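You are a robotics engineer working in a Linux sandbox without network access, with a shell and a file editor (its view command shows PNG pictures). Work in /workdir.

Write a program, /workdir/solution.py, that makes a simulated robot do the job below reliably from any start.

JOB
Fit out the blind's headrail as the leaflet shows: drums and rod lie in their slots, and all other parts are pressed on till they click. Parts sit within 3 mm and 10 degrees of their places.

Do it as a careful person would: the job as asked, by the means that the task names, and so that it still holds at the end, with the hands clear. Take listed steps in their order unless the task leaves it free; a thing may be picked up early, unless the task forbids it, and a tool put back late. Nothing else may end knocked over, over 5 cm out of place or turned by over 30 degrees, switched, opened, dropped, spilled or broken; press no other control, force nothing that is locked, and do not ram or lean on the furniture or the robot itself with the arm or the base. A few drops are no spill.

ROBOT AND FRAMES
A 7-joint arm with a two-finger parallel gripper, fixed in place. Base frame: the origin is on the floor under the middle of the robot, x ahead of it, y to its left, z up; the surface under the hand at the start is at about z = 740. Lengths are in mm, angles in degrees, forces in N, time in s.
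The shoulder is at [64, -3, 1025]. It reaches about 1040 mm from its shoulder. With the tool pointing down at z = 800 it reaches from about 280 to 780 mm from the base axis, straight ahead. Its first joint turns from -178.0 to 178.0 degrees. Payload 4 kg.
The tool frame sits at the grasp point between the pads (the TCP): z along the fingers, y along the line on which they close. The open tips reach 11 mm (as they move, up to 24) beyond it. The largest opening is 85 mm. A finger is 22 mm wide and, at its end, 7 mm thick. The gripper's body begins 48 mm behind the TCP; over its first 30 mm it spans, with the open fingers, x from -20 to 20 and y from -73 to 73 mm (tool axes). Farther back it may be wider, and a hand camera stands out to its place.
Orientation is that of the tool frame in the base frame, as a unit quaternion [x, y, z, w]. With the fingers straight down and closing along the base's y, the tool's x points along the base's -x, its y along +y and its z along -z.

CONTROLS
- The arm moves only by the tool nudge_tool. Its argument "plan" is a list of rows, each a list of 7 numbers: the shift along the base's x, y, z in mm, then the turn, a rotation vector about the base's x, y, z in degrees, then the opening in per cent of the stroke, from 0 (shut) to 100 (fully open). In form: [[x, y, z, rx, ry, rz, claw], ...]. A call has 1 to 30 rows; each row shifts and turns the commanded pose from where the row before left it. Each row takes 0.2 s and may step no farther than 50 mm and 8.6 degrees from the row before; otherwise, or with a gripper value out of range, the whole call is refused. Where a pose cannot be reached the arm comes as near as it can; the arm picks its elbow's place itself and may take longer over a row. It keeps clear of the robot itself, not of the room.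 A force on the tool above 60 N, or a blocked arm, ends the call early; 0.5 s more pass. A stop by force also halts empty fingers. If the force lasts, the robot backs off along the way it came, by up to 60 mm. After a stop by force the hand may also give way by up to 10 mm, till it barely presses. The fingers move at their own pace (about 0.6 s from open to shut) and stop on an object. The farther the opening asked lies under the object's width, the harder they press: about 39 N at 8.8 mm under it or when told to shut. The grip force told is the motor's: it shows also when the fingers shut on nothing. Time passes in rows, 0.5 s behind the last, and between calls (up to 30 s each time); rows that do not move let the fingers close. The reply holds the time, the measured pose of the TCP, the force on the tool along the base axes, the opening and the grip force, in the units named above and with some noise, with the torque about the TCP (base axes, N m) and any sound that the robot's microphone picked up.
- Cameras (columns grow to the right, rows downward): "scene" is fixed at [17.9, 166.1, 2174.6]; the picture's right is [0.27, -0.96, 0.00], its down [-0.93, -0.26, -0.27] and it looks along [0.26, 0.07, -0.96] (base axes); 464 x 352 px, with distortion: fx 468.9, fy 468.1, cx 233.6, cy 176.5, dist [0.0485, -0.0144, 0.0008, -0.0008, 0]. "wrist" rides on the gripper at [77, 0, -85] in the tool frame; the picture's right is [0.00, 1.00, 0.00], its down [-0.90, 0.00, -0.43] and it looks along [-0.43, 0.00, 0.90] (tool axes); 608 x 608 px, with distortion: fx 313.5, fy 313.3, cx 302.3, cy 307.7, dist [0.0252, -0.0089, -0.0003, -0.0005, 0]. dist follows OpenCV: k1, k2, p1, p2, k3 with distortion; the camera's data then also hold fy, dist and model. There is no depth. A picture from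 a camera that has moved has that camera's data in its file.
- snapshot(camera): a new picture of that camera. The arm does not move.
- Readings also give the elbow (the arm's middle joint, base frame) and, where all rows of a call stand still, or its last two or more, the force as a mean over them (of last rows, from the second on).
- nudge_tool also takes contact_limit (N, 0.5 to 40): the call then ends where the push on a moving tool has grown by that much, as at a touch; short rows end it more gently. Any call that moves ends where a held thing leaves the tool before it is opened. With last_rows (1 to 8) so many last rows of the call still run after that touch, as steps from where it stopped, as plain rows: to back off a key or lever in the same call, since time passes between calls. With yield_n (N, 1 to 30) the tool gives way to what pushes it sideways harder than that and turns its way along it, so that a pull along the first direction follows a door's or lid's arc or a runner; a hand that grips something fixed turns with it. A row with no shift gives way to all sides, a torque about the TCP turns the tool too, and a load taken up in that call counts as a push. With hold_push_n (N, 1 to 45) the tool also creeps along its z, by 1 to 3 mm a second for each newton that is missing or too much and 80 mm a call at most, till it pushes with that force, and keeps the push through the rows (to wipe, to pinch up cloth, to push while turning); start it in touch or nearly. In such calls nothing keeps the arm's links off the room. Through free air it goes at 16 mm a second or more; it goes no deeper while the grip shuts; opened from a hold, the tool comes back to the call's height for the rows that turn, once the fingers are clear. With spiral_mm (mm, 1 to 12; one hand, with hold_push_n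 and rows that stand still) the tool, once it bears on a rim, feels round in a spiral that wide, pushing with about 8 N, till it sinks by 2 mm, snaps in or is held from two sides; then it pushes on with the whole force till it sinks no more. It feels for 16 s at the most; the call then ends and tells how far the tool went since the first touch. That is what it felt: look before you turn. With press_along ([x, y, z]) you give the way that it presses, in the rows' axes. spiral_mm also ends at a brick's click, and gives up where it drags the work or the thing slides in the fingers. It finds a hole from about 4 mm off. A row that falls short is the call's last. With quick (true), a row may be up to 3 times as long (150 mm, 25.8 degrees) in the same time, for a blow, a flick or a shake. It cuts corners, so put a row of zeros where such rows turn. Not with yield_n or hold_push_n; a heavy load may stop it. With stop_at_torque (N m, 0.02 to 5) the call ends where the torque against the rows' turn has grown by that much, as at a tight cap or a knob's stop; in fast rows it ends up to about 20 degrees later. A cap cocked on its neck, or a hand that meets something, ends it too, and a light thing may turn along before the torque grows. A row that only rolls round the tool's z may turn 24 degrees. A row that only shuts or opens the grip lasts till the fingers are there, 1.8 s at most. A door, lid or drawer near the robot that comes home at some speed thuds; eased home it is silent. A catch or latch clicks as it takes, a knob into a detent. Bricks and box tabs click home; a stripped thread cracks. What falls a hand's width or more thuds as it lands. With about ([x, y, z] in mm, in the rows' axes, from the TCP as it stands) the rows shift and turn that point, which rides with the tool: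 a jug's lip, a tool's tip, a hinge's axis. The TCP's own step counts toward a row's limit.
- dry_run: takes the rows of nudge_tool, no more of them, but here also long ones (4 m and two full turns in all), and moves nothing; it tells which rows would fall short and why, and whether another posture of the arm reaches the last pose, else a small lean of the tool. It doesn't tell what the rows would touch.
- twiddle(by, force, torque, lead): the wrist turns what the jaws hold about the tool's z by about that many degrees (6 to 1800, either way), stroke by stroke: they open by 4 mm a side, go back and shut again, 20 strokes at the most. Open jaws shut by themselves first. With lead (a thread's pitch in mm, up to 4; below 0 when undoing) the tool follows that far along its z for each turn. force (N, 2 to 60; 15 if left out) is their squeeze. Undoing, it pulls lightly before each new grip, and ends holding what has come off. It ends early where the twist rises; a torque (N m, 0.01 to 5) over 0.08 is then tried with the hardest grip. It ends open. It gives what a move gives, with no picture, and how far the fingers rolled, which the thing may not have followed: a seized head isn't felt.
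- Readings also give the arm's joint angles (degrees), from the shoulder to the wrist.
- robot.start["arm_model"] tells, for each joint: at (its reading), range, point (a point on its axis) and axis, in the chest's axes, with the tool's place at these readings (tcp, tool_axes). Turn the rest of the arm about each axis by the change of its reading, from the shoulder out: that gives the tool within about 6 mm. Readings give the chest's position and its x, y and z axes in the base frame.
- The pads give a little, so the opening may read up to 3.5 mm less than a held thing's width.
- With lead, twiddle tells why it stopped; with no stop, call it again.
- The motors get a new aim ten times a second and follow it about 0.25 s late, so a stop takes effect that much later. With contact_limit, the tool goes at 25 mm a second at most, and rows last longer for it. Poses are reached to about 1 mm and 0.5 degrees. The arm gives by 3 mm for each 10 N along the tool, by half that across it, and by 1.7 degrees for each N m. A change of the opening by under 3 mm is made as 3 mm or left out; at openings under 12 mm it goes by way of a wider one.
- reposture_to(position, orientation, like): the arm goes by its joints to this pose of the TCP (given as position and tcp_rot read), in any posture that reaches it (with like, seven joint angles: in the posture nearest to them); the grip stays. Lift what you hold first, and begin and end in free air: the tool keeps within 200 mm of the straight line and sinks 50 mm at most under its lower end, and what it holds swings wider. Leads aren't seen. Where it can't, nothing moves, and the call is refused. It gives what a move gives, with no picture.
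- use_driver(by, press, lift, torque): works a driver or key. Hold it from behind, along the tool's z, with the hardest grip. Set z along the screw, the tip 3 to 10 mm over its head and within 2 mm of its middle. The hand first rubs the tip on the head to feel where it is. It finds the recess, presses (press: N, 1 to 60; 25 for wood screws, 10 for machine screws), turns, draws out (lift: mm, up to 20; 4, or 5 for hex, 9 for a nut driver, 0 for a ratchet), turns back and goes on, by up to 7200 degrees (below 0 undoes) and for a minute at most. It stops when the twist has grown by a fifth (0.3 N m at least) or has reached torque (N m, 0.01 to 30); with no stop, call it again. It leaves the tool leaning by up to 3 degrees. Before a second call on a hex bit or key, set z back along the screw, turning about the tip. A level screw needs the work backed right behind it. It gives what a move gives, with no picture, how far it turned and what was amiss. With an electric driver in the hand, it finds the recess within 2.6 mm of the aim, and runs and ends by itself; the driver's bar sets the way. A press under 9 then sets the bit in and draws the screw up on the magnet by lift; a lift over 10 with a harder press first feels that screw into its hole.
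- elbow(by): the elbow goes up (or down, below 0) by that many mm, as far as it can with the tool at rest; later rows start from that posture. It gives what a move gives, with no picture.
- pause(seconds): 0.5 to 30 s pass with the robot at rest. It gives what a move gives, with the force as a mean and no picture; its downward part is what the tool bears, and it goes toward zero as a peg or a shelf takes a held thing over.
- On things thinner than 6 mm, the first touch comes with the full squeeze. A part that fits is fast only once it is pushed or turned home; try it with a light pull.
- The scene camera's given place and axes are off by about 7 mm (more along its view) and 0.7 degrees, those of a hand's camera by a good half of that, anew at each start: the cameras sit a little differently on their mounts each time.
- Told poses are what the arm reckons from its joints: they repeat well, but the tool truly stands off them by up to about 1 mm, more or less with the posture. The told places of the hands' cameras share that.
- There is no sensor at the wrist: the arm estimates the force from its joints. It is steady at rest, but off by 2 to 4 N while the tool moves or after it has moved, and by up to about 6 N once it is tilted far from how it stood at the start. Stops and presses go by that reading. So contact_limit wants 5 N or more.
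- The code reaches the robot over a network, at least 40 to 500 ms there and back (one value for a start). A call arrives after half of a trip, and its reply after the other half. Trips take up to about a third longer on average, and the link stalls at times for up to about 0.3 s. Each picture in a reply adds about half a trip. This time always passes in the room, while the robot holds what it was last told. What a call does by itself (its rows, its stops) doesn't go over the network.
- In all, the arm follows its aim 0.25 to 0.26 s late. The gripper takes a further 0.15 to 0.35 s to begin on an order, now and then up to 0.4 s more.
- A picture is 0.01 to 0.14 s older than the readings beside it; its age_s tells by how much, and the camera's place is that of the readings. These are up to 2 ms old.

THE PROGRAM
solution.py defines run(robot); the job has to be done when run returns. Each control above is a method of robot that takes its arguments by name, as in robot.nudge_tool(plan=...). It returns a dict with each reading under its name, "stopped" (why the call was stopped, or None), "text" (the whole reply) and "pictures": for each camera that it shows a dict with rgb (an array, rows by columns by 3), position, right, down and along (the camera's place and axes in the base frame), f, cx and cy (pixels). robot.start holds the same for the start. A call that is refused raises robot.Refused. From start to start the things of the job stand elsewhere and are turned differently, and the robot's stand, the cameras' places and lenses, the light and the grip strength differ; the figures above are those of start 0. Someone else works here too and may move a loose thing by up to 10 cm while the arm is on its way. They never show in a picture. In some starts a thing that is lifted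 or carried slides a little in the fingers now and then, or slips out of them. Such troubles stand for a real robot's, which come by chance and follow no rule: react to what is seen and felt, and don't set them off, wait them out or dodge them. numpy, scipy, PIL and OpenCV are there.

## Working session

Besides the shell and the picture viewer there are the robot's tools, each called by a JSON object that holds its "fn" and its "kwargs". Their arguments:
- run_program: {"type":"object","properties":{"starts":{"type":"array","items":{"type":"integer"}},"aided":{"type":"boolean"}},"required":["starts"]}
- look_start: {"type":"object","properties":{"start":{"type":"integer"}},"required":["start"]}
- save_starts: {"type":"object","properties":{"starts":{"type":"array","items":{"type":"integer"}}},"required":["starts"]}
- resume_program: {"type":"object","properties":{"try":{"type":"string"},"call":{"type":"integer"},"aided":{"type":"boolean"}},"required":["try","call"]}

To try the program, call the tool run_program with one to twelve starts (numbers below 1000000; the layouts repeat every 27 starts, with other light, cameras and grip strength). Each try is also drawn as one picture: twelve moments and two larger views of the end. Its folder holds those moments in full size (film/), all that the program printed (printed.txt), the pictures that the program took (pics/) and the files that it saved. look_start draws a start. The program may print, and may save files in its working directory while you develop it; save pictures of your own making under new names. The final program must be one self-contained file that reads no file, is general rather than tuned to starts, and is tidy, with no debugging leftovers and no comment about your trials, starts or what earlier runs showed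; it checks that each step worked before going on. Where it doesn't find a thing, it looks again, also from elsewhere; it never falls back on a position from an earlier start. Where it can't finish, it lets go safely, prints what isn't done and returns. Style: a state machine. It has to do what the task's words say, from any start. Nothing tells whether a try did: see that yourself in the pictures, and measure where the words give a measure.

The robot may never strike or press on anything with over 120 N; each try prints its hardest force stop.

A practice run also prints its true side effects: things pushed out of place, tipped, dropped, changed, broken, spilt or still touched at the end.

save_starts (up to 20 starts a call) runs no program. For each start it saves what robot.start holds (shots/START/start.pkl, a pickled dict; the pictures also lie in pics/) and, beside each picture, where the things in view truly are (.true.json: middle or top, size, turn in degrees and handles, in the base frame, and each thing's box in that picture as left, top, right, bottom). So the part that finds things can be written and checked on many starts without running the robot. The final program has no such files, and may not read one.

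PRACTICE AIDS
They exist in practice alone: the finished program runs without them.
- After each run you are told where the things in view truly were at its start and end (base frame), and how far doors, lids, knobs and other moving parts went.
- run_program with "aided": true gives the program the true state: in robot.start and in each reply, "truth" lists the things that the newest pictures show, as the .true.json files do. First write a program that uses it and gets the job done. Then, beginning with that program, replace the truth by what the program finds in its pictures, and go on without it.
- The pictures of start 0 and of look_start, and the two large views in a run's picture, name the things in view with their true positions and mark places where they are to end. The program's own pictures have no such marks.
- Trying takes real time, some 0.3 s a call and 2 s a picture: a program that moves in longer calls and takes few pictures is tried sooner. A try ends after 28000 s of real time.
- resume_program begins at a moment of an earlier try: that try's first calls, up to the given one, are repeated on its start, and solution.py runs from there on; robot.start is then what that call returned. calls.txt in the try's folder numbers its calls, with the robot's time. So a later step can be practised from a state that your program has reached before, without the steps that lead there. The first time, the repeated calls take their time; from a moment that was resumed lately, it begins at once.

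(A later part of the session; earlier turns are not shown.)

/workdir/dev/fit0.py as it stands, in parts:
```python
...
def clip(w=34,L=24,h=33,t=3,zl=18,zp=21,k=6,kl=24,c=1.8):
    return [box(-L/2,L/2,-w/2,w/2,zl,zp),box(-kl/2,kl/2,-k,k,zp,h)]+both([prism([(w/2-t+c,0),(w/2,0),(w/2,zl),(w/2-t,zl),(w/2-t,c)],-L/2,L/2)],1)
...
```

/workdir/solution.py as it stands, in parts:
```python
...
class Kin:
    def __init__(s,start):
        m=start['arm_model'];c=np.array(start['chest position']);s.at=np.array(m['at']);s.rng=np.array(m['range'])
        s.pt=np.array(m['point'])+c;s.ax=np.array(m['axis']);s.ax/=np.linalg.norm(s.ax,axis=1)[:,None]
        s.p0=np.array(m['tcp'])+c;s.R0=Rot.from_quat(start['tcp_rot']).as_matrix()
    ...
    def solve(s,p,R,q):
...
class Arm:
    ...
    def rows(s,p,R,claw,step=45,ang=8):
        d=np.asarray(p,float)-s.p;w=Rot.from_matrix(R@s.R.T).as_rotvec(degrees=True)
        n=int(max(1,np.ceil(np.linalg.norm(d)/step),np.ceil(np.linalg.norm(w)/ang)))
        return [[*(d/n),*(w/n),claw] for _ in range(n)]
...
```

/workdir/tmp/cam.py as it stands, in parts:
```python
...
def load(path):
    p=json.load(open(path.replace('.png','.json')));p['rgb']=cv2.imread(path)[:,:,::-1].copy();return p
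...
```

View /workdir/tmp/a.png

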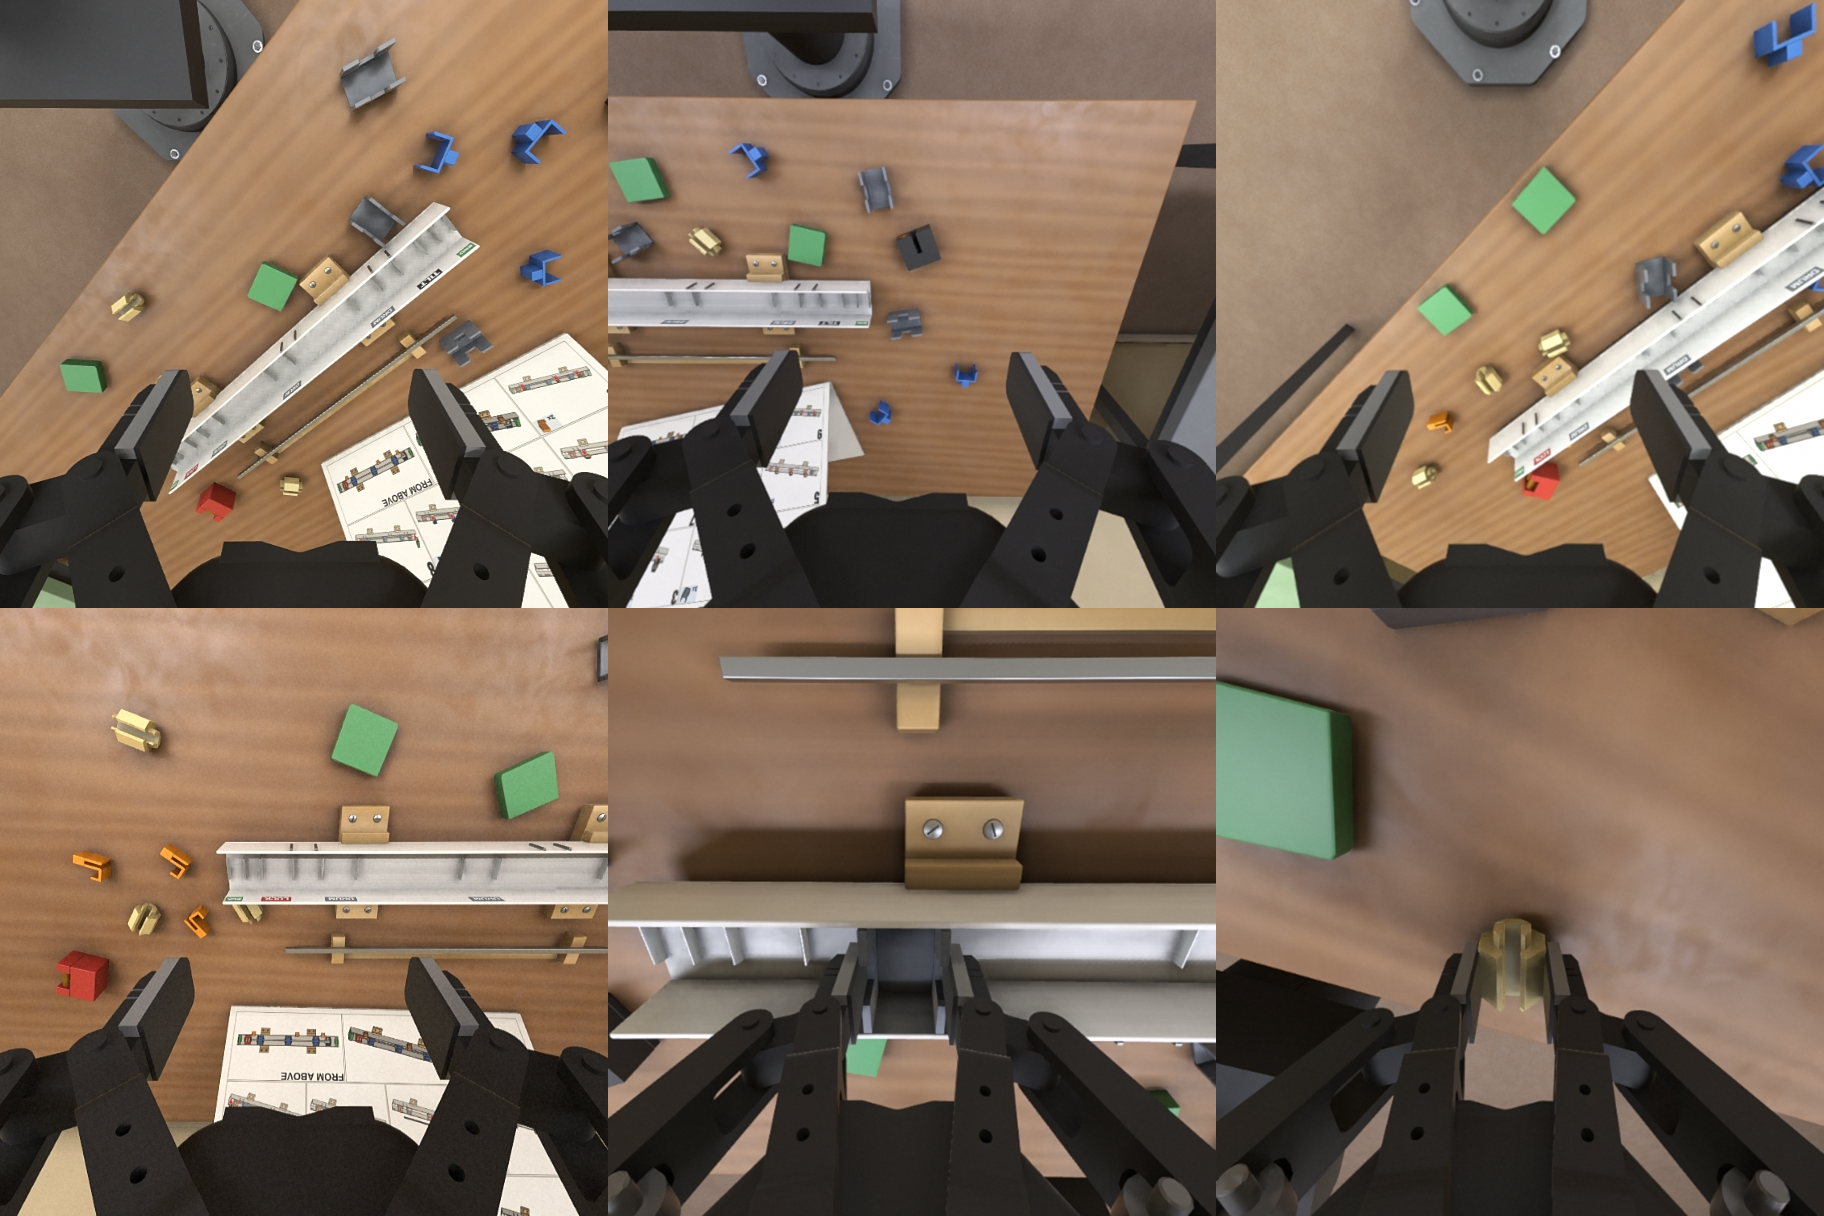

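```bash
mkdir -p /workdir/src; cd /workdir/src
cat > 00_head.py <<'EOF'
"""Fit out a blind's headrail.

The program finds the rail, calibrates the hand camera on the rail and the finger pads, and
surveys the table. It then fits the parts in the leaflet's order: each is stood upright if it
lies otherwise, taken from above, lined up with its seat by sight, put in and checked.

Lengths are in mm, angles in degrees, and poses are 4 x 4 matrices in the base frame.
The rail's frame has its origin on the table under the rail's middle, x from the TILT end to
the LOCK end and y to the back. A part's frame has the same axes when it sits in the rail, and
its origin in the middle of its underside.
"""
import functools
import itertools
from dataclasses import dataclass, field

import cv2
import numpy as np
from numpy.linalg import inv, norm
from scipy.spatial import ConvexHull
from scipy.spatial.transform import Rotation

TABLE = 740.0
X, Y, Z = np.eye(3)


class Trouble(Exception):
    """A step did not work out."""


# ------------------------------------------------------------------------------------ geometry

def unit(v):
    v = np.asarray(v, float)
    return v / norm(v, axis=-1, keepdims=True)


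def shift(*offset):
    pose = np.eye(4)
    pose[:3, 3] = np.hstack(offset)
    return pose


def turn(vector):
    """The pose that turns by a rotation vector."""
    pose = np.eye(4)
    pose[:3, :3] = cv2.Rodrigues(np.radians(np.asarray(vector, float)))[0]
    return pose


def frame(origin, z, x):
    """The pose with this z axis and an x axis as near as possible to the given one."""
    z = unit(z)
    x = unit(x - z * np.dot(x, z))
    pose = shift(origin)
    pose[:3, :3] = np.c_[x, np.cross(z, x), z]
    return pose


def apply(pose, points):
    return np.asarray(points, float) @ pose[:3, :3].T + pose[:3, 3]


def raised(pose, height):
    return shift(0, 0, height) @ pose


def twist(step):
    """The pose for a shift and a rotation vector, given as six numbers."""
    return shift(step[:3]) @ turn(step[3:])


def difference(start, end):
    """The shift and the rotation vector from one pose to another, in their common axes."""
    rotation = Rotation.from_matrix(end[:3, :3] @ start[:3, :3].T)
    return np.r_[end[:3, 3] - start[:3, 3], rotation.as_rotvec(degrees=True)]


def angle_between(a, b):
    return np.degrees(np.arccos(np.clip(np.dot(unit(a), unit(b)), -1, 1)))


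def span(low, high, step):
    """Evenly spaced values from low to high, at most a step apart."""
    return np.linspace(low, high, int(np.ceil((high - low) / step - 1e-9)) + 1)


def grid(*axes):
    return np.stack(np.meshgrid(*axes, indexing='ij'), -1).reshape(-1, len(axes))

EOF
cat > 10_shapes.py <<'EOF'

# -------------------------------------------------------------------------------------- shapes

def prism(profile, low, high, axis=0):
    """A convex profile drawn out along an axis, as its two rings of corners."""
    profile = np.array(profile, float)
    return np.array([np.insert(profile, axis, end, axis=1) for end in (low, high)])


def box(x0, x1, y0, y1, z0, z1):
    return prism([(y0, z0), (y1, z0), (y1, z1), (y0, z1)], x0, x1)


def ring(radius, a=0.0, b=0.0, sides=8):
    """A regular polygon whose sides lie at this distance from the point (a, b)."""
    angles = (np.arange(sides) + 0.5) * 2 * np.pi / sides
    return np.c_[np.cos(angles), np.sin(angles)] * radius / np.cos(np.pi / sides) + [a, b]


def mirrored(pieces, axis):
    return list(pieces) + [piece * (1 - 2 * np.eye(3)[axis]) for piece in pieces]


def sides_of(loop):
    return list(zip(loop, np.roll(loop, -1, axis=0)))


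class Shape:
    """A union of convex prisms. Marks are painted outlines; trim has another colour."""

    def __init__(self, pieces, step=1.5, marks=(), trim=()):
        self.body, self.trim, self.marks, self.step = pieces, list(trim), marks, step
        self.pieces = self.body + self.trim
        self.corners = np.vstack([piece.reshape(-1, 3) for piece in self.pieces])
        self.centre = (self.corners.min(0) + self.corners.max(0)) / 2
        self.radius = norm(self.corners - self.centre, axis=1).max()

    @functools.cached_property
    def planes(self):
        return [np.unique(ConvexHull(piece.reshape(-1, 3)).equations.round(5), axis=0)
                for piece in self.pieces]

    def sample(self, segments):
        points, ways = [np.empty((0, 3))], [np.empty((0, 3))]
        for a, b in segments:
            length = norm(b - a)
            if length > 1.5:
                count = max(1, int(length / self.step))
                points.append(a + np.outer((np.arange(count) + 0.5) / count, b - a))
                ways.append(np.tile((b - a) / length, (count, 1)))
        return np.vstack(points), np.vstack(ways)

    @functools.cached_property
    def edges(self):
        """Points along the creases and marks, and the edges' directions there."""
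        points, ways = self.sample([segment for a, b in self.pieces
                                    for segment in sides_of(a) + sides_of(b) + list(zip(a, b))])
        u = unit(np.cross(ways, [0.3, 0.5, 0.81]))
        v = np.cross(ways, u)
        filled = np.mean([self.contains(points + 0.2 * (np.cos(a) * u + np.sin(a) * v))
                          for a in np.arange(24) * np.pi / 12 + 0.01], axis=0)
        crease = (abs(filled - 0.5) > 0.07) & (filled < 0.9)
        painted, along = self.sample([side for mark in self.marks for side in sides_of(mark)])
        return np.vstack([points[crease], painted]), np.vstack([ways[crease], along])

    def contains(self, points):
        return np.any([(points @ p[:, :3].T + p[:, 3]).max(1) < 0 for p in self.planes], axis=0)

    def hides(self, points, eye):
        """Which points the shape hides from an eye, all in the shape's frame."""
        length = norm(eye - points, axis=1)
        ways = (eye - points) / length[:, None]
        hidden = np.zeros(len(points), bool)
        near = norm(np.cross(self.centre - points, ways), axis=1) < self.radius
        points, ways, length = points[near], ways[near], length[near]
        for planes in self.planes if near.any() else ():
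            rate = planes[:, :3] @ ways.T
            rate[abs(rate) < 1e-9] = 1e-9
            reach = -(planes[:, :3] @ points.T + planes[:, 3:] + 0.02) / rate
            enter = np.where(rate < 0, reach, 0).max(0)
            hidden[near] |= enter + 0.02 < np.where(rate > 0, reach, length).min(0)
        return hidden


def cradle_shape():
    horn = prism([(8.2, 14.2), (24.4, 14.2), (24.4, 30), (9.6, 30), (8.2, 28.6)], 13.5, 17)
    wall = [box(13.5, 17, -24.4, 24.4, 3.2, 14.2)] + mirrored([horn], 1)
    return Shape([box(-17, 17, -24.4, 24.4, 0, 3.2)] + mirrored(wall, 0))


def gear_shape():
    foot = [(-23.2, 0), (23.2, 0), (24.4, 1.2), (24.4, 18.5), (-24.4, 18.5), (-24.4, 1.2)]
    cheek = [(3.45, 18.5), (24.4, 18.5), (24.4, 45.8), (5.25, 45.8), (3.45, 44)]
    return Shape([prism(foot, -15, 15), box(-15, -10.5, -3.45, 3.45, 18.5, 44)]
                 + mirrored([prism(cheek, -15, 15)], 1))


def lock_shape():
    return Shape([box(-16, 16, -24.3, 24.3, 0, 30)]
                 + mirrored([box(-16, 16, 12.8, 24.3, 30, 45.6)], 1),
                 trim=mirrored([prism(ring(4, 8, 38), -12.8, 12.8, 1)], 0))


def drum_shape():
    def slotted(r, low, high):
        flat = max(r * np.tan(np.pi / 8), 3.6)
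        half = np.add([(3.5, -r), (flat, -r), (r, -flat), (r, flat), (flat, r), (3.5, r)], (0, 13.5))
        return mirrored([prism(half, low, high)], 1) + [box(low, high, -3.5, 3.5, 13.5 - r, 10.35)]
    return Shape(slotted(13.5, -12.5, 12.5) + mirrored(slotted(7.6, 12.5, 19), 0))


def clip_shape():
    leg = [(15.75, 0), (16.85, 0), (16.85, 18), (13.95, 18), (13.95, 1.8)]
    return Shape([box(-12, 12, -16.85, 16.85, 18, 20.8), box(-12, 12, -5.9, 5.9, 20.8, 32.5)]
                 + mirrored([prism(leg, -12, 12)], 1))


def brace_shape():
    plate = [(-23.6, 0), (23.6, 0), (24.8, 1.2), (24.8, 47.5), (-24.8, 47.5), (-24.8, 1.2)]
    return Shape([prism(plate, -7, 7)])


def hook_shape():
    leg = [(2.95, 0), (4.9, 0), (4.9, 17.85), (1.75, 17.85), (1.75, 1.2)]
    return Shape([box(-10, 10, -4.9, 4.9, 17.85, 29.6), box(-10, 10, -18, -4.9, 0, 3),
                  box(-10, 10, -18, -15, 3, 10.6)] + mirrored([prism(leg, -10, 10)], 1))


RAIL_END, RAIL_INSIDE, RAIL_OUTSIDE, RAIL_FLOOR, RAIL_TOP = 280, 25.8, 28.4, 18, 56.8
DRUM_SEATS, GEAR_SEAT, LOCK_SEAT = (-155, 0, 155), -222, 223.5
BRACE_SEATS, HOOK_SEATS = (-269, 269), (-195, -50, 195)


def rail_shape():
    """The rail with its ribs and labels, in its holders."""
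    pieces = [box(-RAIL_END, RAIL_END, -RAIL_OUTSIDE, RAIL_OUTSIDE, 15, RAIL_FLOOR)]
    pieces += mirrored([box(-RAIL_END, RAIL_END, RAIL_INSIDE, RAIL_OUTSIDE, RAIL_FLOOR, RAIL_TOP)], 1)
    holder = [box(105, 155, -65, 65, 0, 15)] + mirrored([box(105, 155, RAIL_OUTSIDE, 40, 15, 26)], 1)
    pieces += mirrored(holder, 0)
    labels = []
    for seats, half, label in ((DRUM_SEATS, 17, 17), ((GEAR_SEAT,), 15, 15),
                               ((LOCK_SEAT,), 16, 15.5), (BRACE_SEATS, 7, None)):
        for x in seats:
            rib = box(half + 0.4, half + 3, -12, 12, RAIL_FLOOR, RAIL_FLOOR + 7)
            pieces += [piece + X * x for piece in mirrored([rib], 0)]
            if label:
                labels.append(np.array([(x + side * label, RAIL_INSIDE - 0.1, z) for side, z
                                        in ((-1, 41), (1, 41), (1, 53.8), (-1, 53.8))]))
    rib = box(11.4, 13.2, -RAIL_OUTSIDE - 2.5, -RAIL_OUTSIDE, 38, RAIL_TOP)
    pieces += [piece + X * x for x in HOOK_SEATS for piece in mirrored([rib], 0)]
    return Shape(pieces, 3.5, labels)


RAIL = rail_shape()
RESTS = Shape(mirrored([box(142, 158, 90, 130, 0, 16)], 0) + [box(-142, 142, 118, 130, 0, 8)], 3.5)
LEAFLET = Shape([prism([(0, 0), (150, 263), (300, 0)], -211, 211)], 8)


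# ------------------------------------------------------------------------------------- gripper

def tip_depth(opening):
    """How far the finger tips stand beyond the TCP."""
    return np.sqrt(57.5 ** 2 - (opening / 2 - 5.7) ** 2) - 33.6


def pad_pieces(opening):
    tip = tip_depth(opening)
    face = np.add([(-11, -37.4), (11, -37.4), (11, -3.4), (8, 0), (-8, 0), (-11, -3.4)], (0, tip))
    return mirrored([prism(face, opening / 2, opening / 2 + 6.8, 1)], 1)


@functools.lru_cache(maxsize=None)
def gripper_shape(opening):
    """Pads, finger backs, links, body, wrist and cameras, in the tool's frame."""
    y, tip = opening / 2, tip_depth(opening)
    back = [(y + 6.8, tip - 7), (y + 12.5, tip - 13), (y + 16, tip - 38), (y + 6.8, tip - 38)]
    links = [(y, tip - 37.4), (y + 15, tip - 36), (y + 33, tip - 45), (74, -88), (5, -88)]
    return Shape(pad_pieces(opening) + mirrored([prism(back, -8, 8), prism(links, -20, 20)], 1)
                 + [prism(ring(38), -140, -62, 2), prism(ring(48), -200, -140, 2)])


CAMERA_HOUSINGS = [box(38, 102, -25, 25, -125, -70), box(40, 95, -50, 50, -190, -135)]

EOF
cat > 20_view.py <<'EOF'

# ------------------------------------------------------------------------------------ pictures

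def camera_pose(picture):
    return frame(picture['position'], picture['along'], np.array(picture['right'], float))


class Mount:
    """Where the hand camera sits in the tool's frame: as told, and as calibrated."""

    def __init__(self, tool, picture):
        self.told = inv(tool) @ camera_pose(picture)
        self.pose = self.told.copy()


class View:
    """A picture freed of distortion. Views of the hand camera follow its calibration."""

    def __init__(self, picture, mount=None, opening=None):
        self.focal = np.array([picture['f'], picture.get('fy', picture['f'])])
        self.centre = np.array([picture['cx'], picture['cy']])
        lens = np.vstack([np.c_[np.diag(self.focal), self.centre], Z])
        rgb = np.asarray(picture['rgb'], np.uint8)
        self.size = rgb.shape[1::-1]
        maps = cv2.initUndistortRectifyMap(lens, np.array(picture.get('dist', np.zeros(5)), float),
                                           None, lens, self.size, cv2.CV_32FC1)
        self.rgb = cv2.remap(rgb, *maps, cv2.INTER_CUBIC, borderMode=cv2.BORDER_REPLICATE)
        self.told, self.mount, self.opening = camera_pose(picture), mount, opening
        self.tool = self.told @ inv(mount.told) if mount else None

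    @property
    def pose(self):
        return self.tool @ self.mount.pose if self.mount else self.told

    @property
    def eye(self):
        return self.pose[:3, 3]

    @property
    def hand(self):
        """The gripper as a list of bodies, that is, pairs of a shape and its pose."""
        return [(gripper_shape(round(self.opening, 1)), self.tool)] if self.mount else []

    @functools.cached_property
    def tone(self):
        return cv2.GaussianBlur(np.sqrt(self.rgb.astype(np.float32) / 255), (0, 0), 0.6)

    @functools.cached_property
    def logarithm(self):
        return np.log(cv2.GaussianBlur(self.rgb.astype(np.float32), (0, 0), 0.8) + 6)

    def local(self, points):
        pose = self.pose
        return (points - pose[:3, 3]) @ pose[:3, :3]

    def project(self, points):
        local = self.local(points)
        return local[..., :2] / np.maximum(local[..., 2:], 5) * self.focal + self.centre

    def rays(self, pixels):
        plane = (np.asarray(pixels, float) - self.centre) / self.focal
        return np.insert(plane, 2, 1, axis=-1) @ self.pose[:3, :3].T

    def at_height(self, pixels, z):
        rays = self.rays(pixels)
        return self.eye + rays * (z - self.eye[2]) / np.minimum(rays[..., 2:], -1e-3)

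    def frames(self, points, border=4):
        pixels = self.project(points)
        inside = (pixels > border) & (pixels < np.subtract(self.size, border + 1))
        return inside.all(-1) & (self.local(points)[..., 2] > 20)

    def shows(self, points, bodies=()):
        """Which points lie in the picture, with neither the hand nor these bodies before them."""
        shown = self.frames(points)
        for shape, pose in [*bodies, *self.hand]:
            back = inv(pose)
            shown[shown] = ~shape.hides(apply(back, points[shown]), apply(back, self.eye))
        return shown

    def outline(self, piece, pose):
        """The convex outline of a piece in pixels, cut off just before the camera."""
        local = self.local(apply(pose, piece.reshape(-1, 3)))
        ahead, behind = local[local[:, 2] >= 10], local[local[:, 2] < 10]
        if not len(ahead):
            return None
        cuts = [a + (b - a) * (a[2] - 10) / (a[2] - b[2]) for a in ahead for b in behind]
        local = np.vstack([ahead, *cuts])
        pixels = local[:, :2] / local[:, 2:] * self.focal + self.centre
        return cv2.convexHull(pixels.astype(np.float32))[:, 0]

    def cover(self, bodies, grow=0):
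        """The pixels that these bodies cover."""
        mask = np.zeros(self.size[::-1], np.uint8)
        for shape, pose in bodies:
            for piece in shape.pieces:
                outline = self.outline(piece, pose)
                if outline is not None:
                    cv2.fillConvexPoly(mask, (outline * 8).round().astype(np.int32), 1, shift=3)
        return cv2.dilate(mask, np.ones((2 * grow + 1,) * 2, np.uint8)) > 0


def read(image, pixels, method=cv2.INTER_LINEAR):
    """An image's values at a 2-d array of pixel positions; 0 outside."""
    return cv2.remap(image, pixels.astype(np.float32), None, method)


# -------------------------------------------------------------------------------- edge fitting

class Edges:
    """The edges of a body that a view shows, matched with the steps of tone in the picture."""

    def __init__(self, view, shape, pose, others=(), within=np.inf):
        points, ways = shape.edges
        world = apply(pose, points)
        keep = norm(world - view.eye, axis=1) < within
        keep[keep] = view.shows(world[keep], [(shape, pose), *others])
        self.view, self.points, self.ways = view, points[keep], ways[keep]

    def __len__(self):
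        return len(self.points)

    def place(self, pose):
        """The points in the base frame and in the picture, and the edges' normals there."""
        world = apply(pose, self.points)
        pixels = self.view.project(world)
        along = self.view.project(world + self.ways @ pose[:3, :3].T) - pixels
        length = norm(along, axis=1) + 1e-9
        return world, pixels, np.c_[-along[:, 1], along[:, 0]] / length[:, None], length

    def match(self, pose, reach):
        """For each point: how far off the nearest strong step of tone lies, and its strength."""
        _, pixels, normals, _ = self.place(pose)
        steps = np.arange(-reach - 1.5, reach + 1.51, 0.5)
        line = pixels[:, None] + normals[:, None] * steps[:, None]
        aside = normals[:, None, ::-1] * [1, -1]
        profile = sum(read(self.view.tone, line + k * aside, cv2.INTER_CUBIC) for k in (-1, 0, 1)) / 3
        rise = norm(profile[:, 3:] - profile[:, :-3], axis=2)
        steps = (steps[3:] + steps[:-3])[1:-1] / 2
        left, middle, right = rise[:, :-2], rise[:, 1:-1], rise[:, 2:]
        merit = np.minimum(middle, 0.15) * np.exp(-0.5 * (steps / (0.6 * reach)) ** 2)
        merit[(middle <= right) | (middle < left)] = 0
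        best = np.arange(len(pixels)), merit.argmax(1)
        bend = np.minimum(left[best] - 2 * middle[best] + right[best], -1e-9)
        offsets = steps[best[1]] + 0.5 * np.clip(0.5 * (left[best] - right[best]) / bend, -1, 1)
        return offsets, np.where(merit[best] > 0, middle[best], 0)

    def equations(self, pose, reach):
        """The points, the pixels by which each moves across its edge per mm, offsets and weights."""
        world, pixels, normals, _ = self.place(pose)
        offsets, strength = self.match(pose, reach)
        view = self.view
        slope = np.c_[normals * view.focal, -(normals * (pixels - view.centre)).sum(1)]
        slope = (slope / view.local(world)[:, 2:]) @ view.pose[:3, :3].T
        return world, slope, offsets, np.clip((strength - 0.012) / 0.05, 0, 1)

    def support(self, pose):
        """For each point, from 0 to 1: how well the picture bears out the edge."""
        if not len(self):
            return np.zeros(0)
        offsets, strength = self.match(pose, 1.5)
        return np.clip((strength - 0.012) / 0.03, 0, 1) * np.exp(-0.5 * (offsets / 0.7) ** 2)


def jacobian(world, slope, pose):
    """Pixels of movement for a small shift and turn of a pose, in its own axes."""
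    axes = pose[:3, :3]
    return np.c_[slope @ axes, np.radians(np.cross(world - pose[:3, 3], slope) @ axes)]


def robust_step(rows, offsets, weights, reach, strayed, spread):
    """The step that explains most offsets, for unknowns expected within a spread of 0."""
    prior = (0.8 / np.asarray(spread, float)) ** 2
    step = np.zeros(rows.shape[1])
    for scale in (0.6, 0.4, 0.3, 0.25, 0.25):
        share = weights / (1 + ((offsets - rows @ step) / (scale * reach)) ** 2)
        step = np.linalg.solve(rows.T @ (rows * share[:, None]) + np.diag(prior),
                               rows.T @ (share * offsets) - prior * strayed)
    return step


def fit(views, shape, pose, spread, axes=None, others=(), reaches=(5, 3, 2, 1.5), within=np.inf):
    """Fit a body to the edges in some views. The spread tells how far it may be off in its six
    freedoms along these axes. Returns the pose and the support of its edges."""
    axes = np.eye(4) if axes is None else axes
    strayed, edges = np.zeros(6), []
    for count, reach in enumerate(reaches):
        if count % 2 == 0:
            edges = [e for e in (Edges(view, shape, pose, others, within) for view in views) if len(e)]
        if not edges:
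            return pose, np.zeros(0)
        world, slope, offsets, weights = map(np.concatenate, zip(*[e.equations(pose, reach) for e in edges]))
        pivot = frame(apply(pose, shape.centre), axes[:3, 2], axes[:3, 0])
        step = robust_step(jacobian(world, slope, pivot), offsets, weights, reach, strayed, spread)
        strayed += step
        pose = pivot @ twist(step) @ inv(pivot) @ pose
    return pose, np.concatenate([e.support(pose) for e in edges])

EOF
cat > /workdir/dev/build.py <<'EOF'
import glob,sys
extra=sys.argv[1:]
txt=''.join(open(f).read() for f in sorted(glob.glob('/workdir/src/[0-9]*.py')))
open('/workdir/dev/sol.py','w').write(txt.rstrip()+'\n')
open('/workdir/solution.py','w').write((txt+''.join('\n'+open(f).read() for f in extra)).rstrip()+'\n')
EOF
cat > /workdir/dev/util.py <<'EOF'
import sys,json,pickle,glob,os,time
sys.path.insert(0,'/workdir/dev')
from sol import *
import sol
np.set_printoptions(precision=2,suppress=True,linewidth=160)
def loadpic(path):
    p=json.load(open(path.replace('.png','.json')));p['rgb']=cv2.imread(path)[:,:,::-1].copy();return p
def start(n): return pickle.load(open(f'/workdir/shots/{n}/start.pkl','rb'))
def tool0(s):
    m=s['arm_model'];T=np.eye(4);a=np.array(m['tool_axes']);return frame(np.add(m['tcp'],s['chest position']),a[2],a[0])
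def overlay(view,bodies,k=1,col=(0,255,0),img=None,others=(),gamma=1):
    o=img if img is not None else cv2.resize((255*(view.rgb[:,:,::-1]/255)**gamma).astype(np.uint8),None,fx=k,fy=k,interpolation=cv2.INTER_CUBIC)
    for sh,T in bodies:
        e=Edges(view,sh,T,others)
        if len(e):
            for u in (e.place(T)[1]+.5)*k-.5: cv2.circle(o,tuple(int(round(a*8)) for a in u),5 if k<2 else 8,col,-1,cv2.LINE_AA,3)
    return o
def sheet(ims,cols,path='/workdir/tmp/a.png'):
    h=max(i.shape[0] for i in ims);w=max(i.shape[1] for i in ims)
    ims=[cv2.copyMakeBorder(i,0,h-i.shape[0],0,w-i.shape[1],0) for i in ims]
    while len(ims)%cols: ims.append(np.zeros_like(ims[0]))
    cv2.imwrite(path,np.vstack([np.hstack(ims[i:i+cols]) for i in range(0,len(ims),cols)]))
def label(im,t,at=(4,16),col=(0,255,255),s=.5):
    im=np.ascontiguousarray(im);cv2.putText(im,str(t),at,0,s,(0,0,0),3);cv2.putText(im,str(t),at,0,s,col,1);return im
EOF
cd /workdir; python3 dev/build.py; cat > dev/t1.py <<'EOF'
from util import *
for n in (0,4,12,25,13):
    s=start(n);print(n,Mount(tool0(s),s['pictures']['wrist']).told[:3].ravel(),s['position'],s['tcp_rot'],s['arm_model']['tool_axes'])
s=start(4);m=Mount(tool0(s),s['pictures']['wrist']);cal=np.load('tmp/cal4b.npy');m.pose=m.told@twist(np.r_[cal[:3],np.degrees(cal[3:6]/100)])
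ims=[]
for n,w in {21:85.2,6:51.2,9:34,14:8.4}.items():
    v=View(loadpic(f'runs/006_start4/pics/{n:03d}_wrist.png'),m,w)
    o=cv2.resize((255*(v.rgb[:,:,::-1]/255)**.5).astype(np.uint8),None,fx=1.5,fy=1.5)
    for pc in v.hand[0][0].pieces:
        u=v.outline(pc,v.tool)
        if u is not None: cv2.polylines(o,[(u*1.5).astype(np.int32)],True,(0,255,0),1)
    ims.append(o[420:])
sheet(ims,2)
EOF
python3 dev/t1.py
```

```text
0 [  0.    -0.9   -0.43  76.53   1.     0.    -0.    -0.13   0.    -0.43   0.9  -84.78] [294.4, 325.2, 1034.2] [0.0, 1.0, 0.0, 0.0] [[-1.0, -0.0005, 0.0003], [-0.0005, 1.0, 0.0004], [-0.0003, 0.0004, -1.0]]
4 [  0.    -0.9   -0.43  76.61   1.     0.     0.     0.23  -0.    -0.43   0.9  -83.79] [380.1, 258.8, 1095.1] [-0.001, 1.0, 0.0, 0.0] [[-1.0, -0.0008, 0.0001], [-0.0008, 1.0, -0.0004], [-0.0001, -0.0004, -1.0]]
12 [ -0.    -0.9   -0.43  76.92   1.    -0.     0.    -0.07  -0.    -0.43   0.9  -84.48] [490.6, 49.8, 1017.2] [0.0, 1.0, 0.0, 0.001] [[-1.0, 0.0006, -0.001], [0.0006, 1.0, -0.0003], [0.001, -0.0003, -1.0]]
25 [  0.    -0.9   -0.43  76.72   1.     0.    -0.     0.3    0.    -0.43   0.9  -84.56] [467.4, -277.8, 1008.1] [-0.001, 1.0, -0.001, 0.001] [[-1.0, -0.0013, -0.0021], [-0.0013, 1.0, -0.0012], [0.0021, -0.0012, -1.0]]
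13 [ -0.    -0.9   -0.43  76.86   1.    -0.     0.    -0.23  -0.    -0.43   0.9  -84.35] [77.9, 452.8, 1010.0] [0.001, 1.0, -0.001, 0.0] [[-1.0, 0.0013, 0.0007], [0.0012, 1.0, -0.0016], [-0.0007, -0.0016, -1.0]]
```

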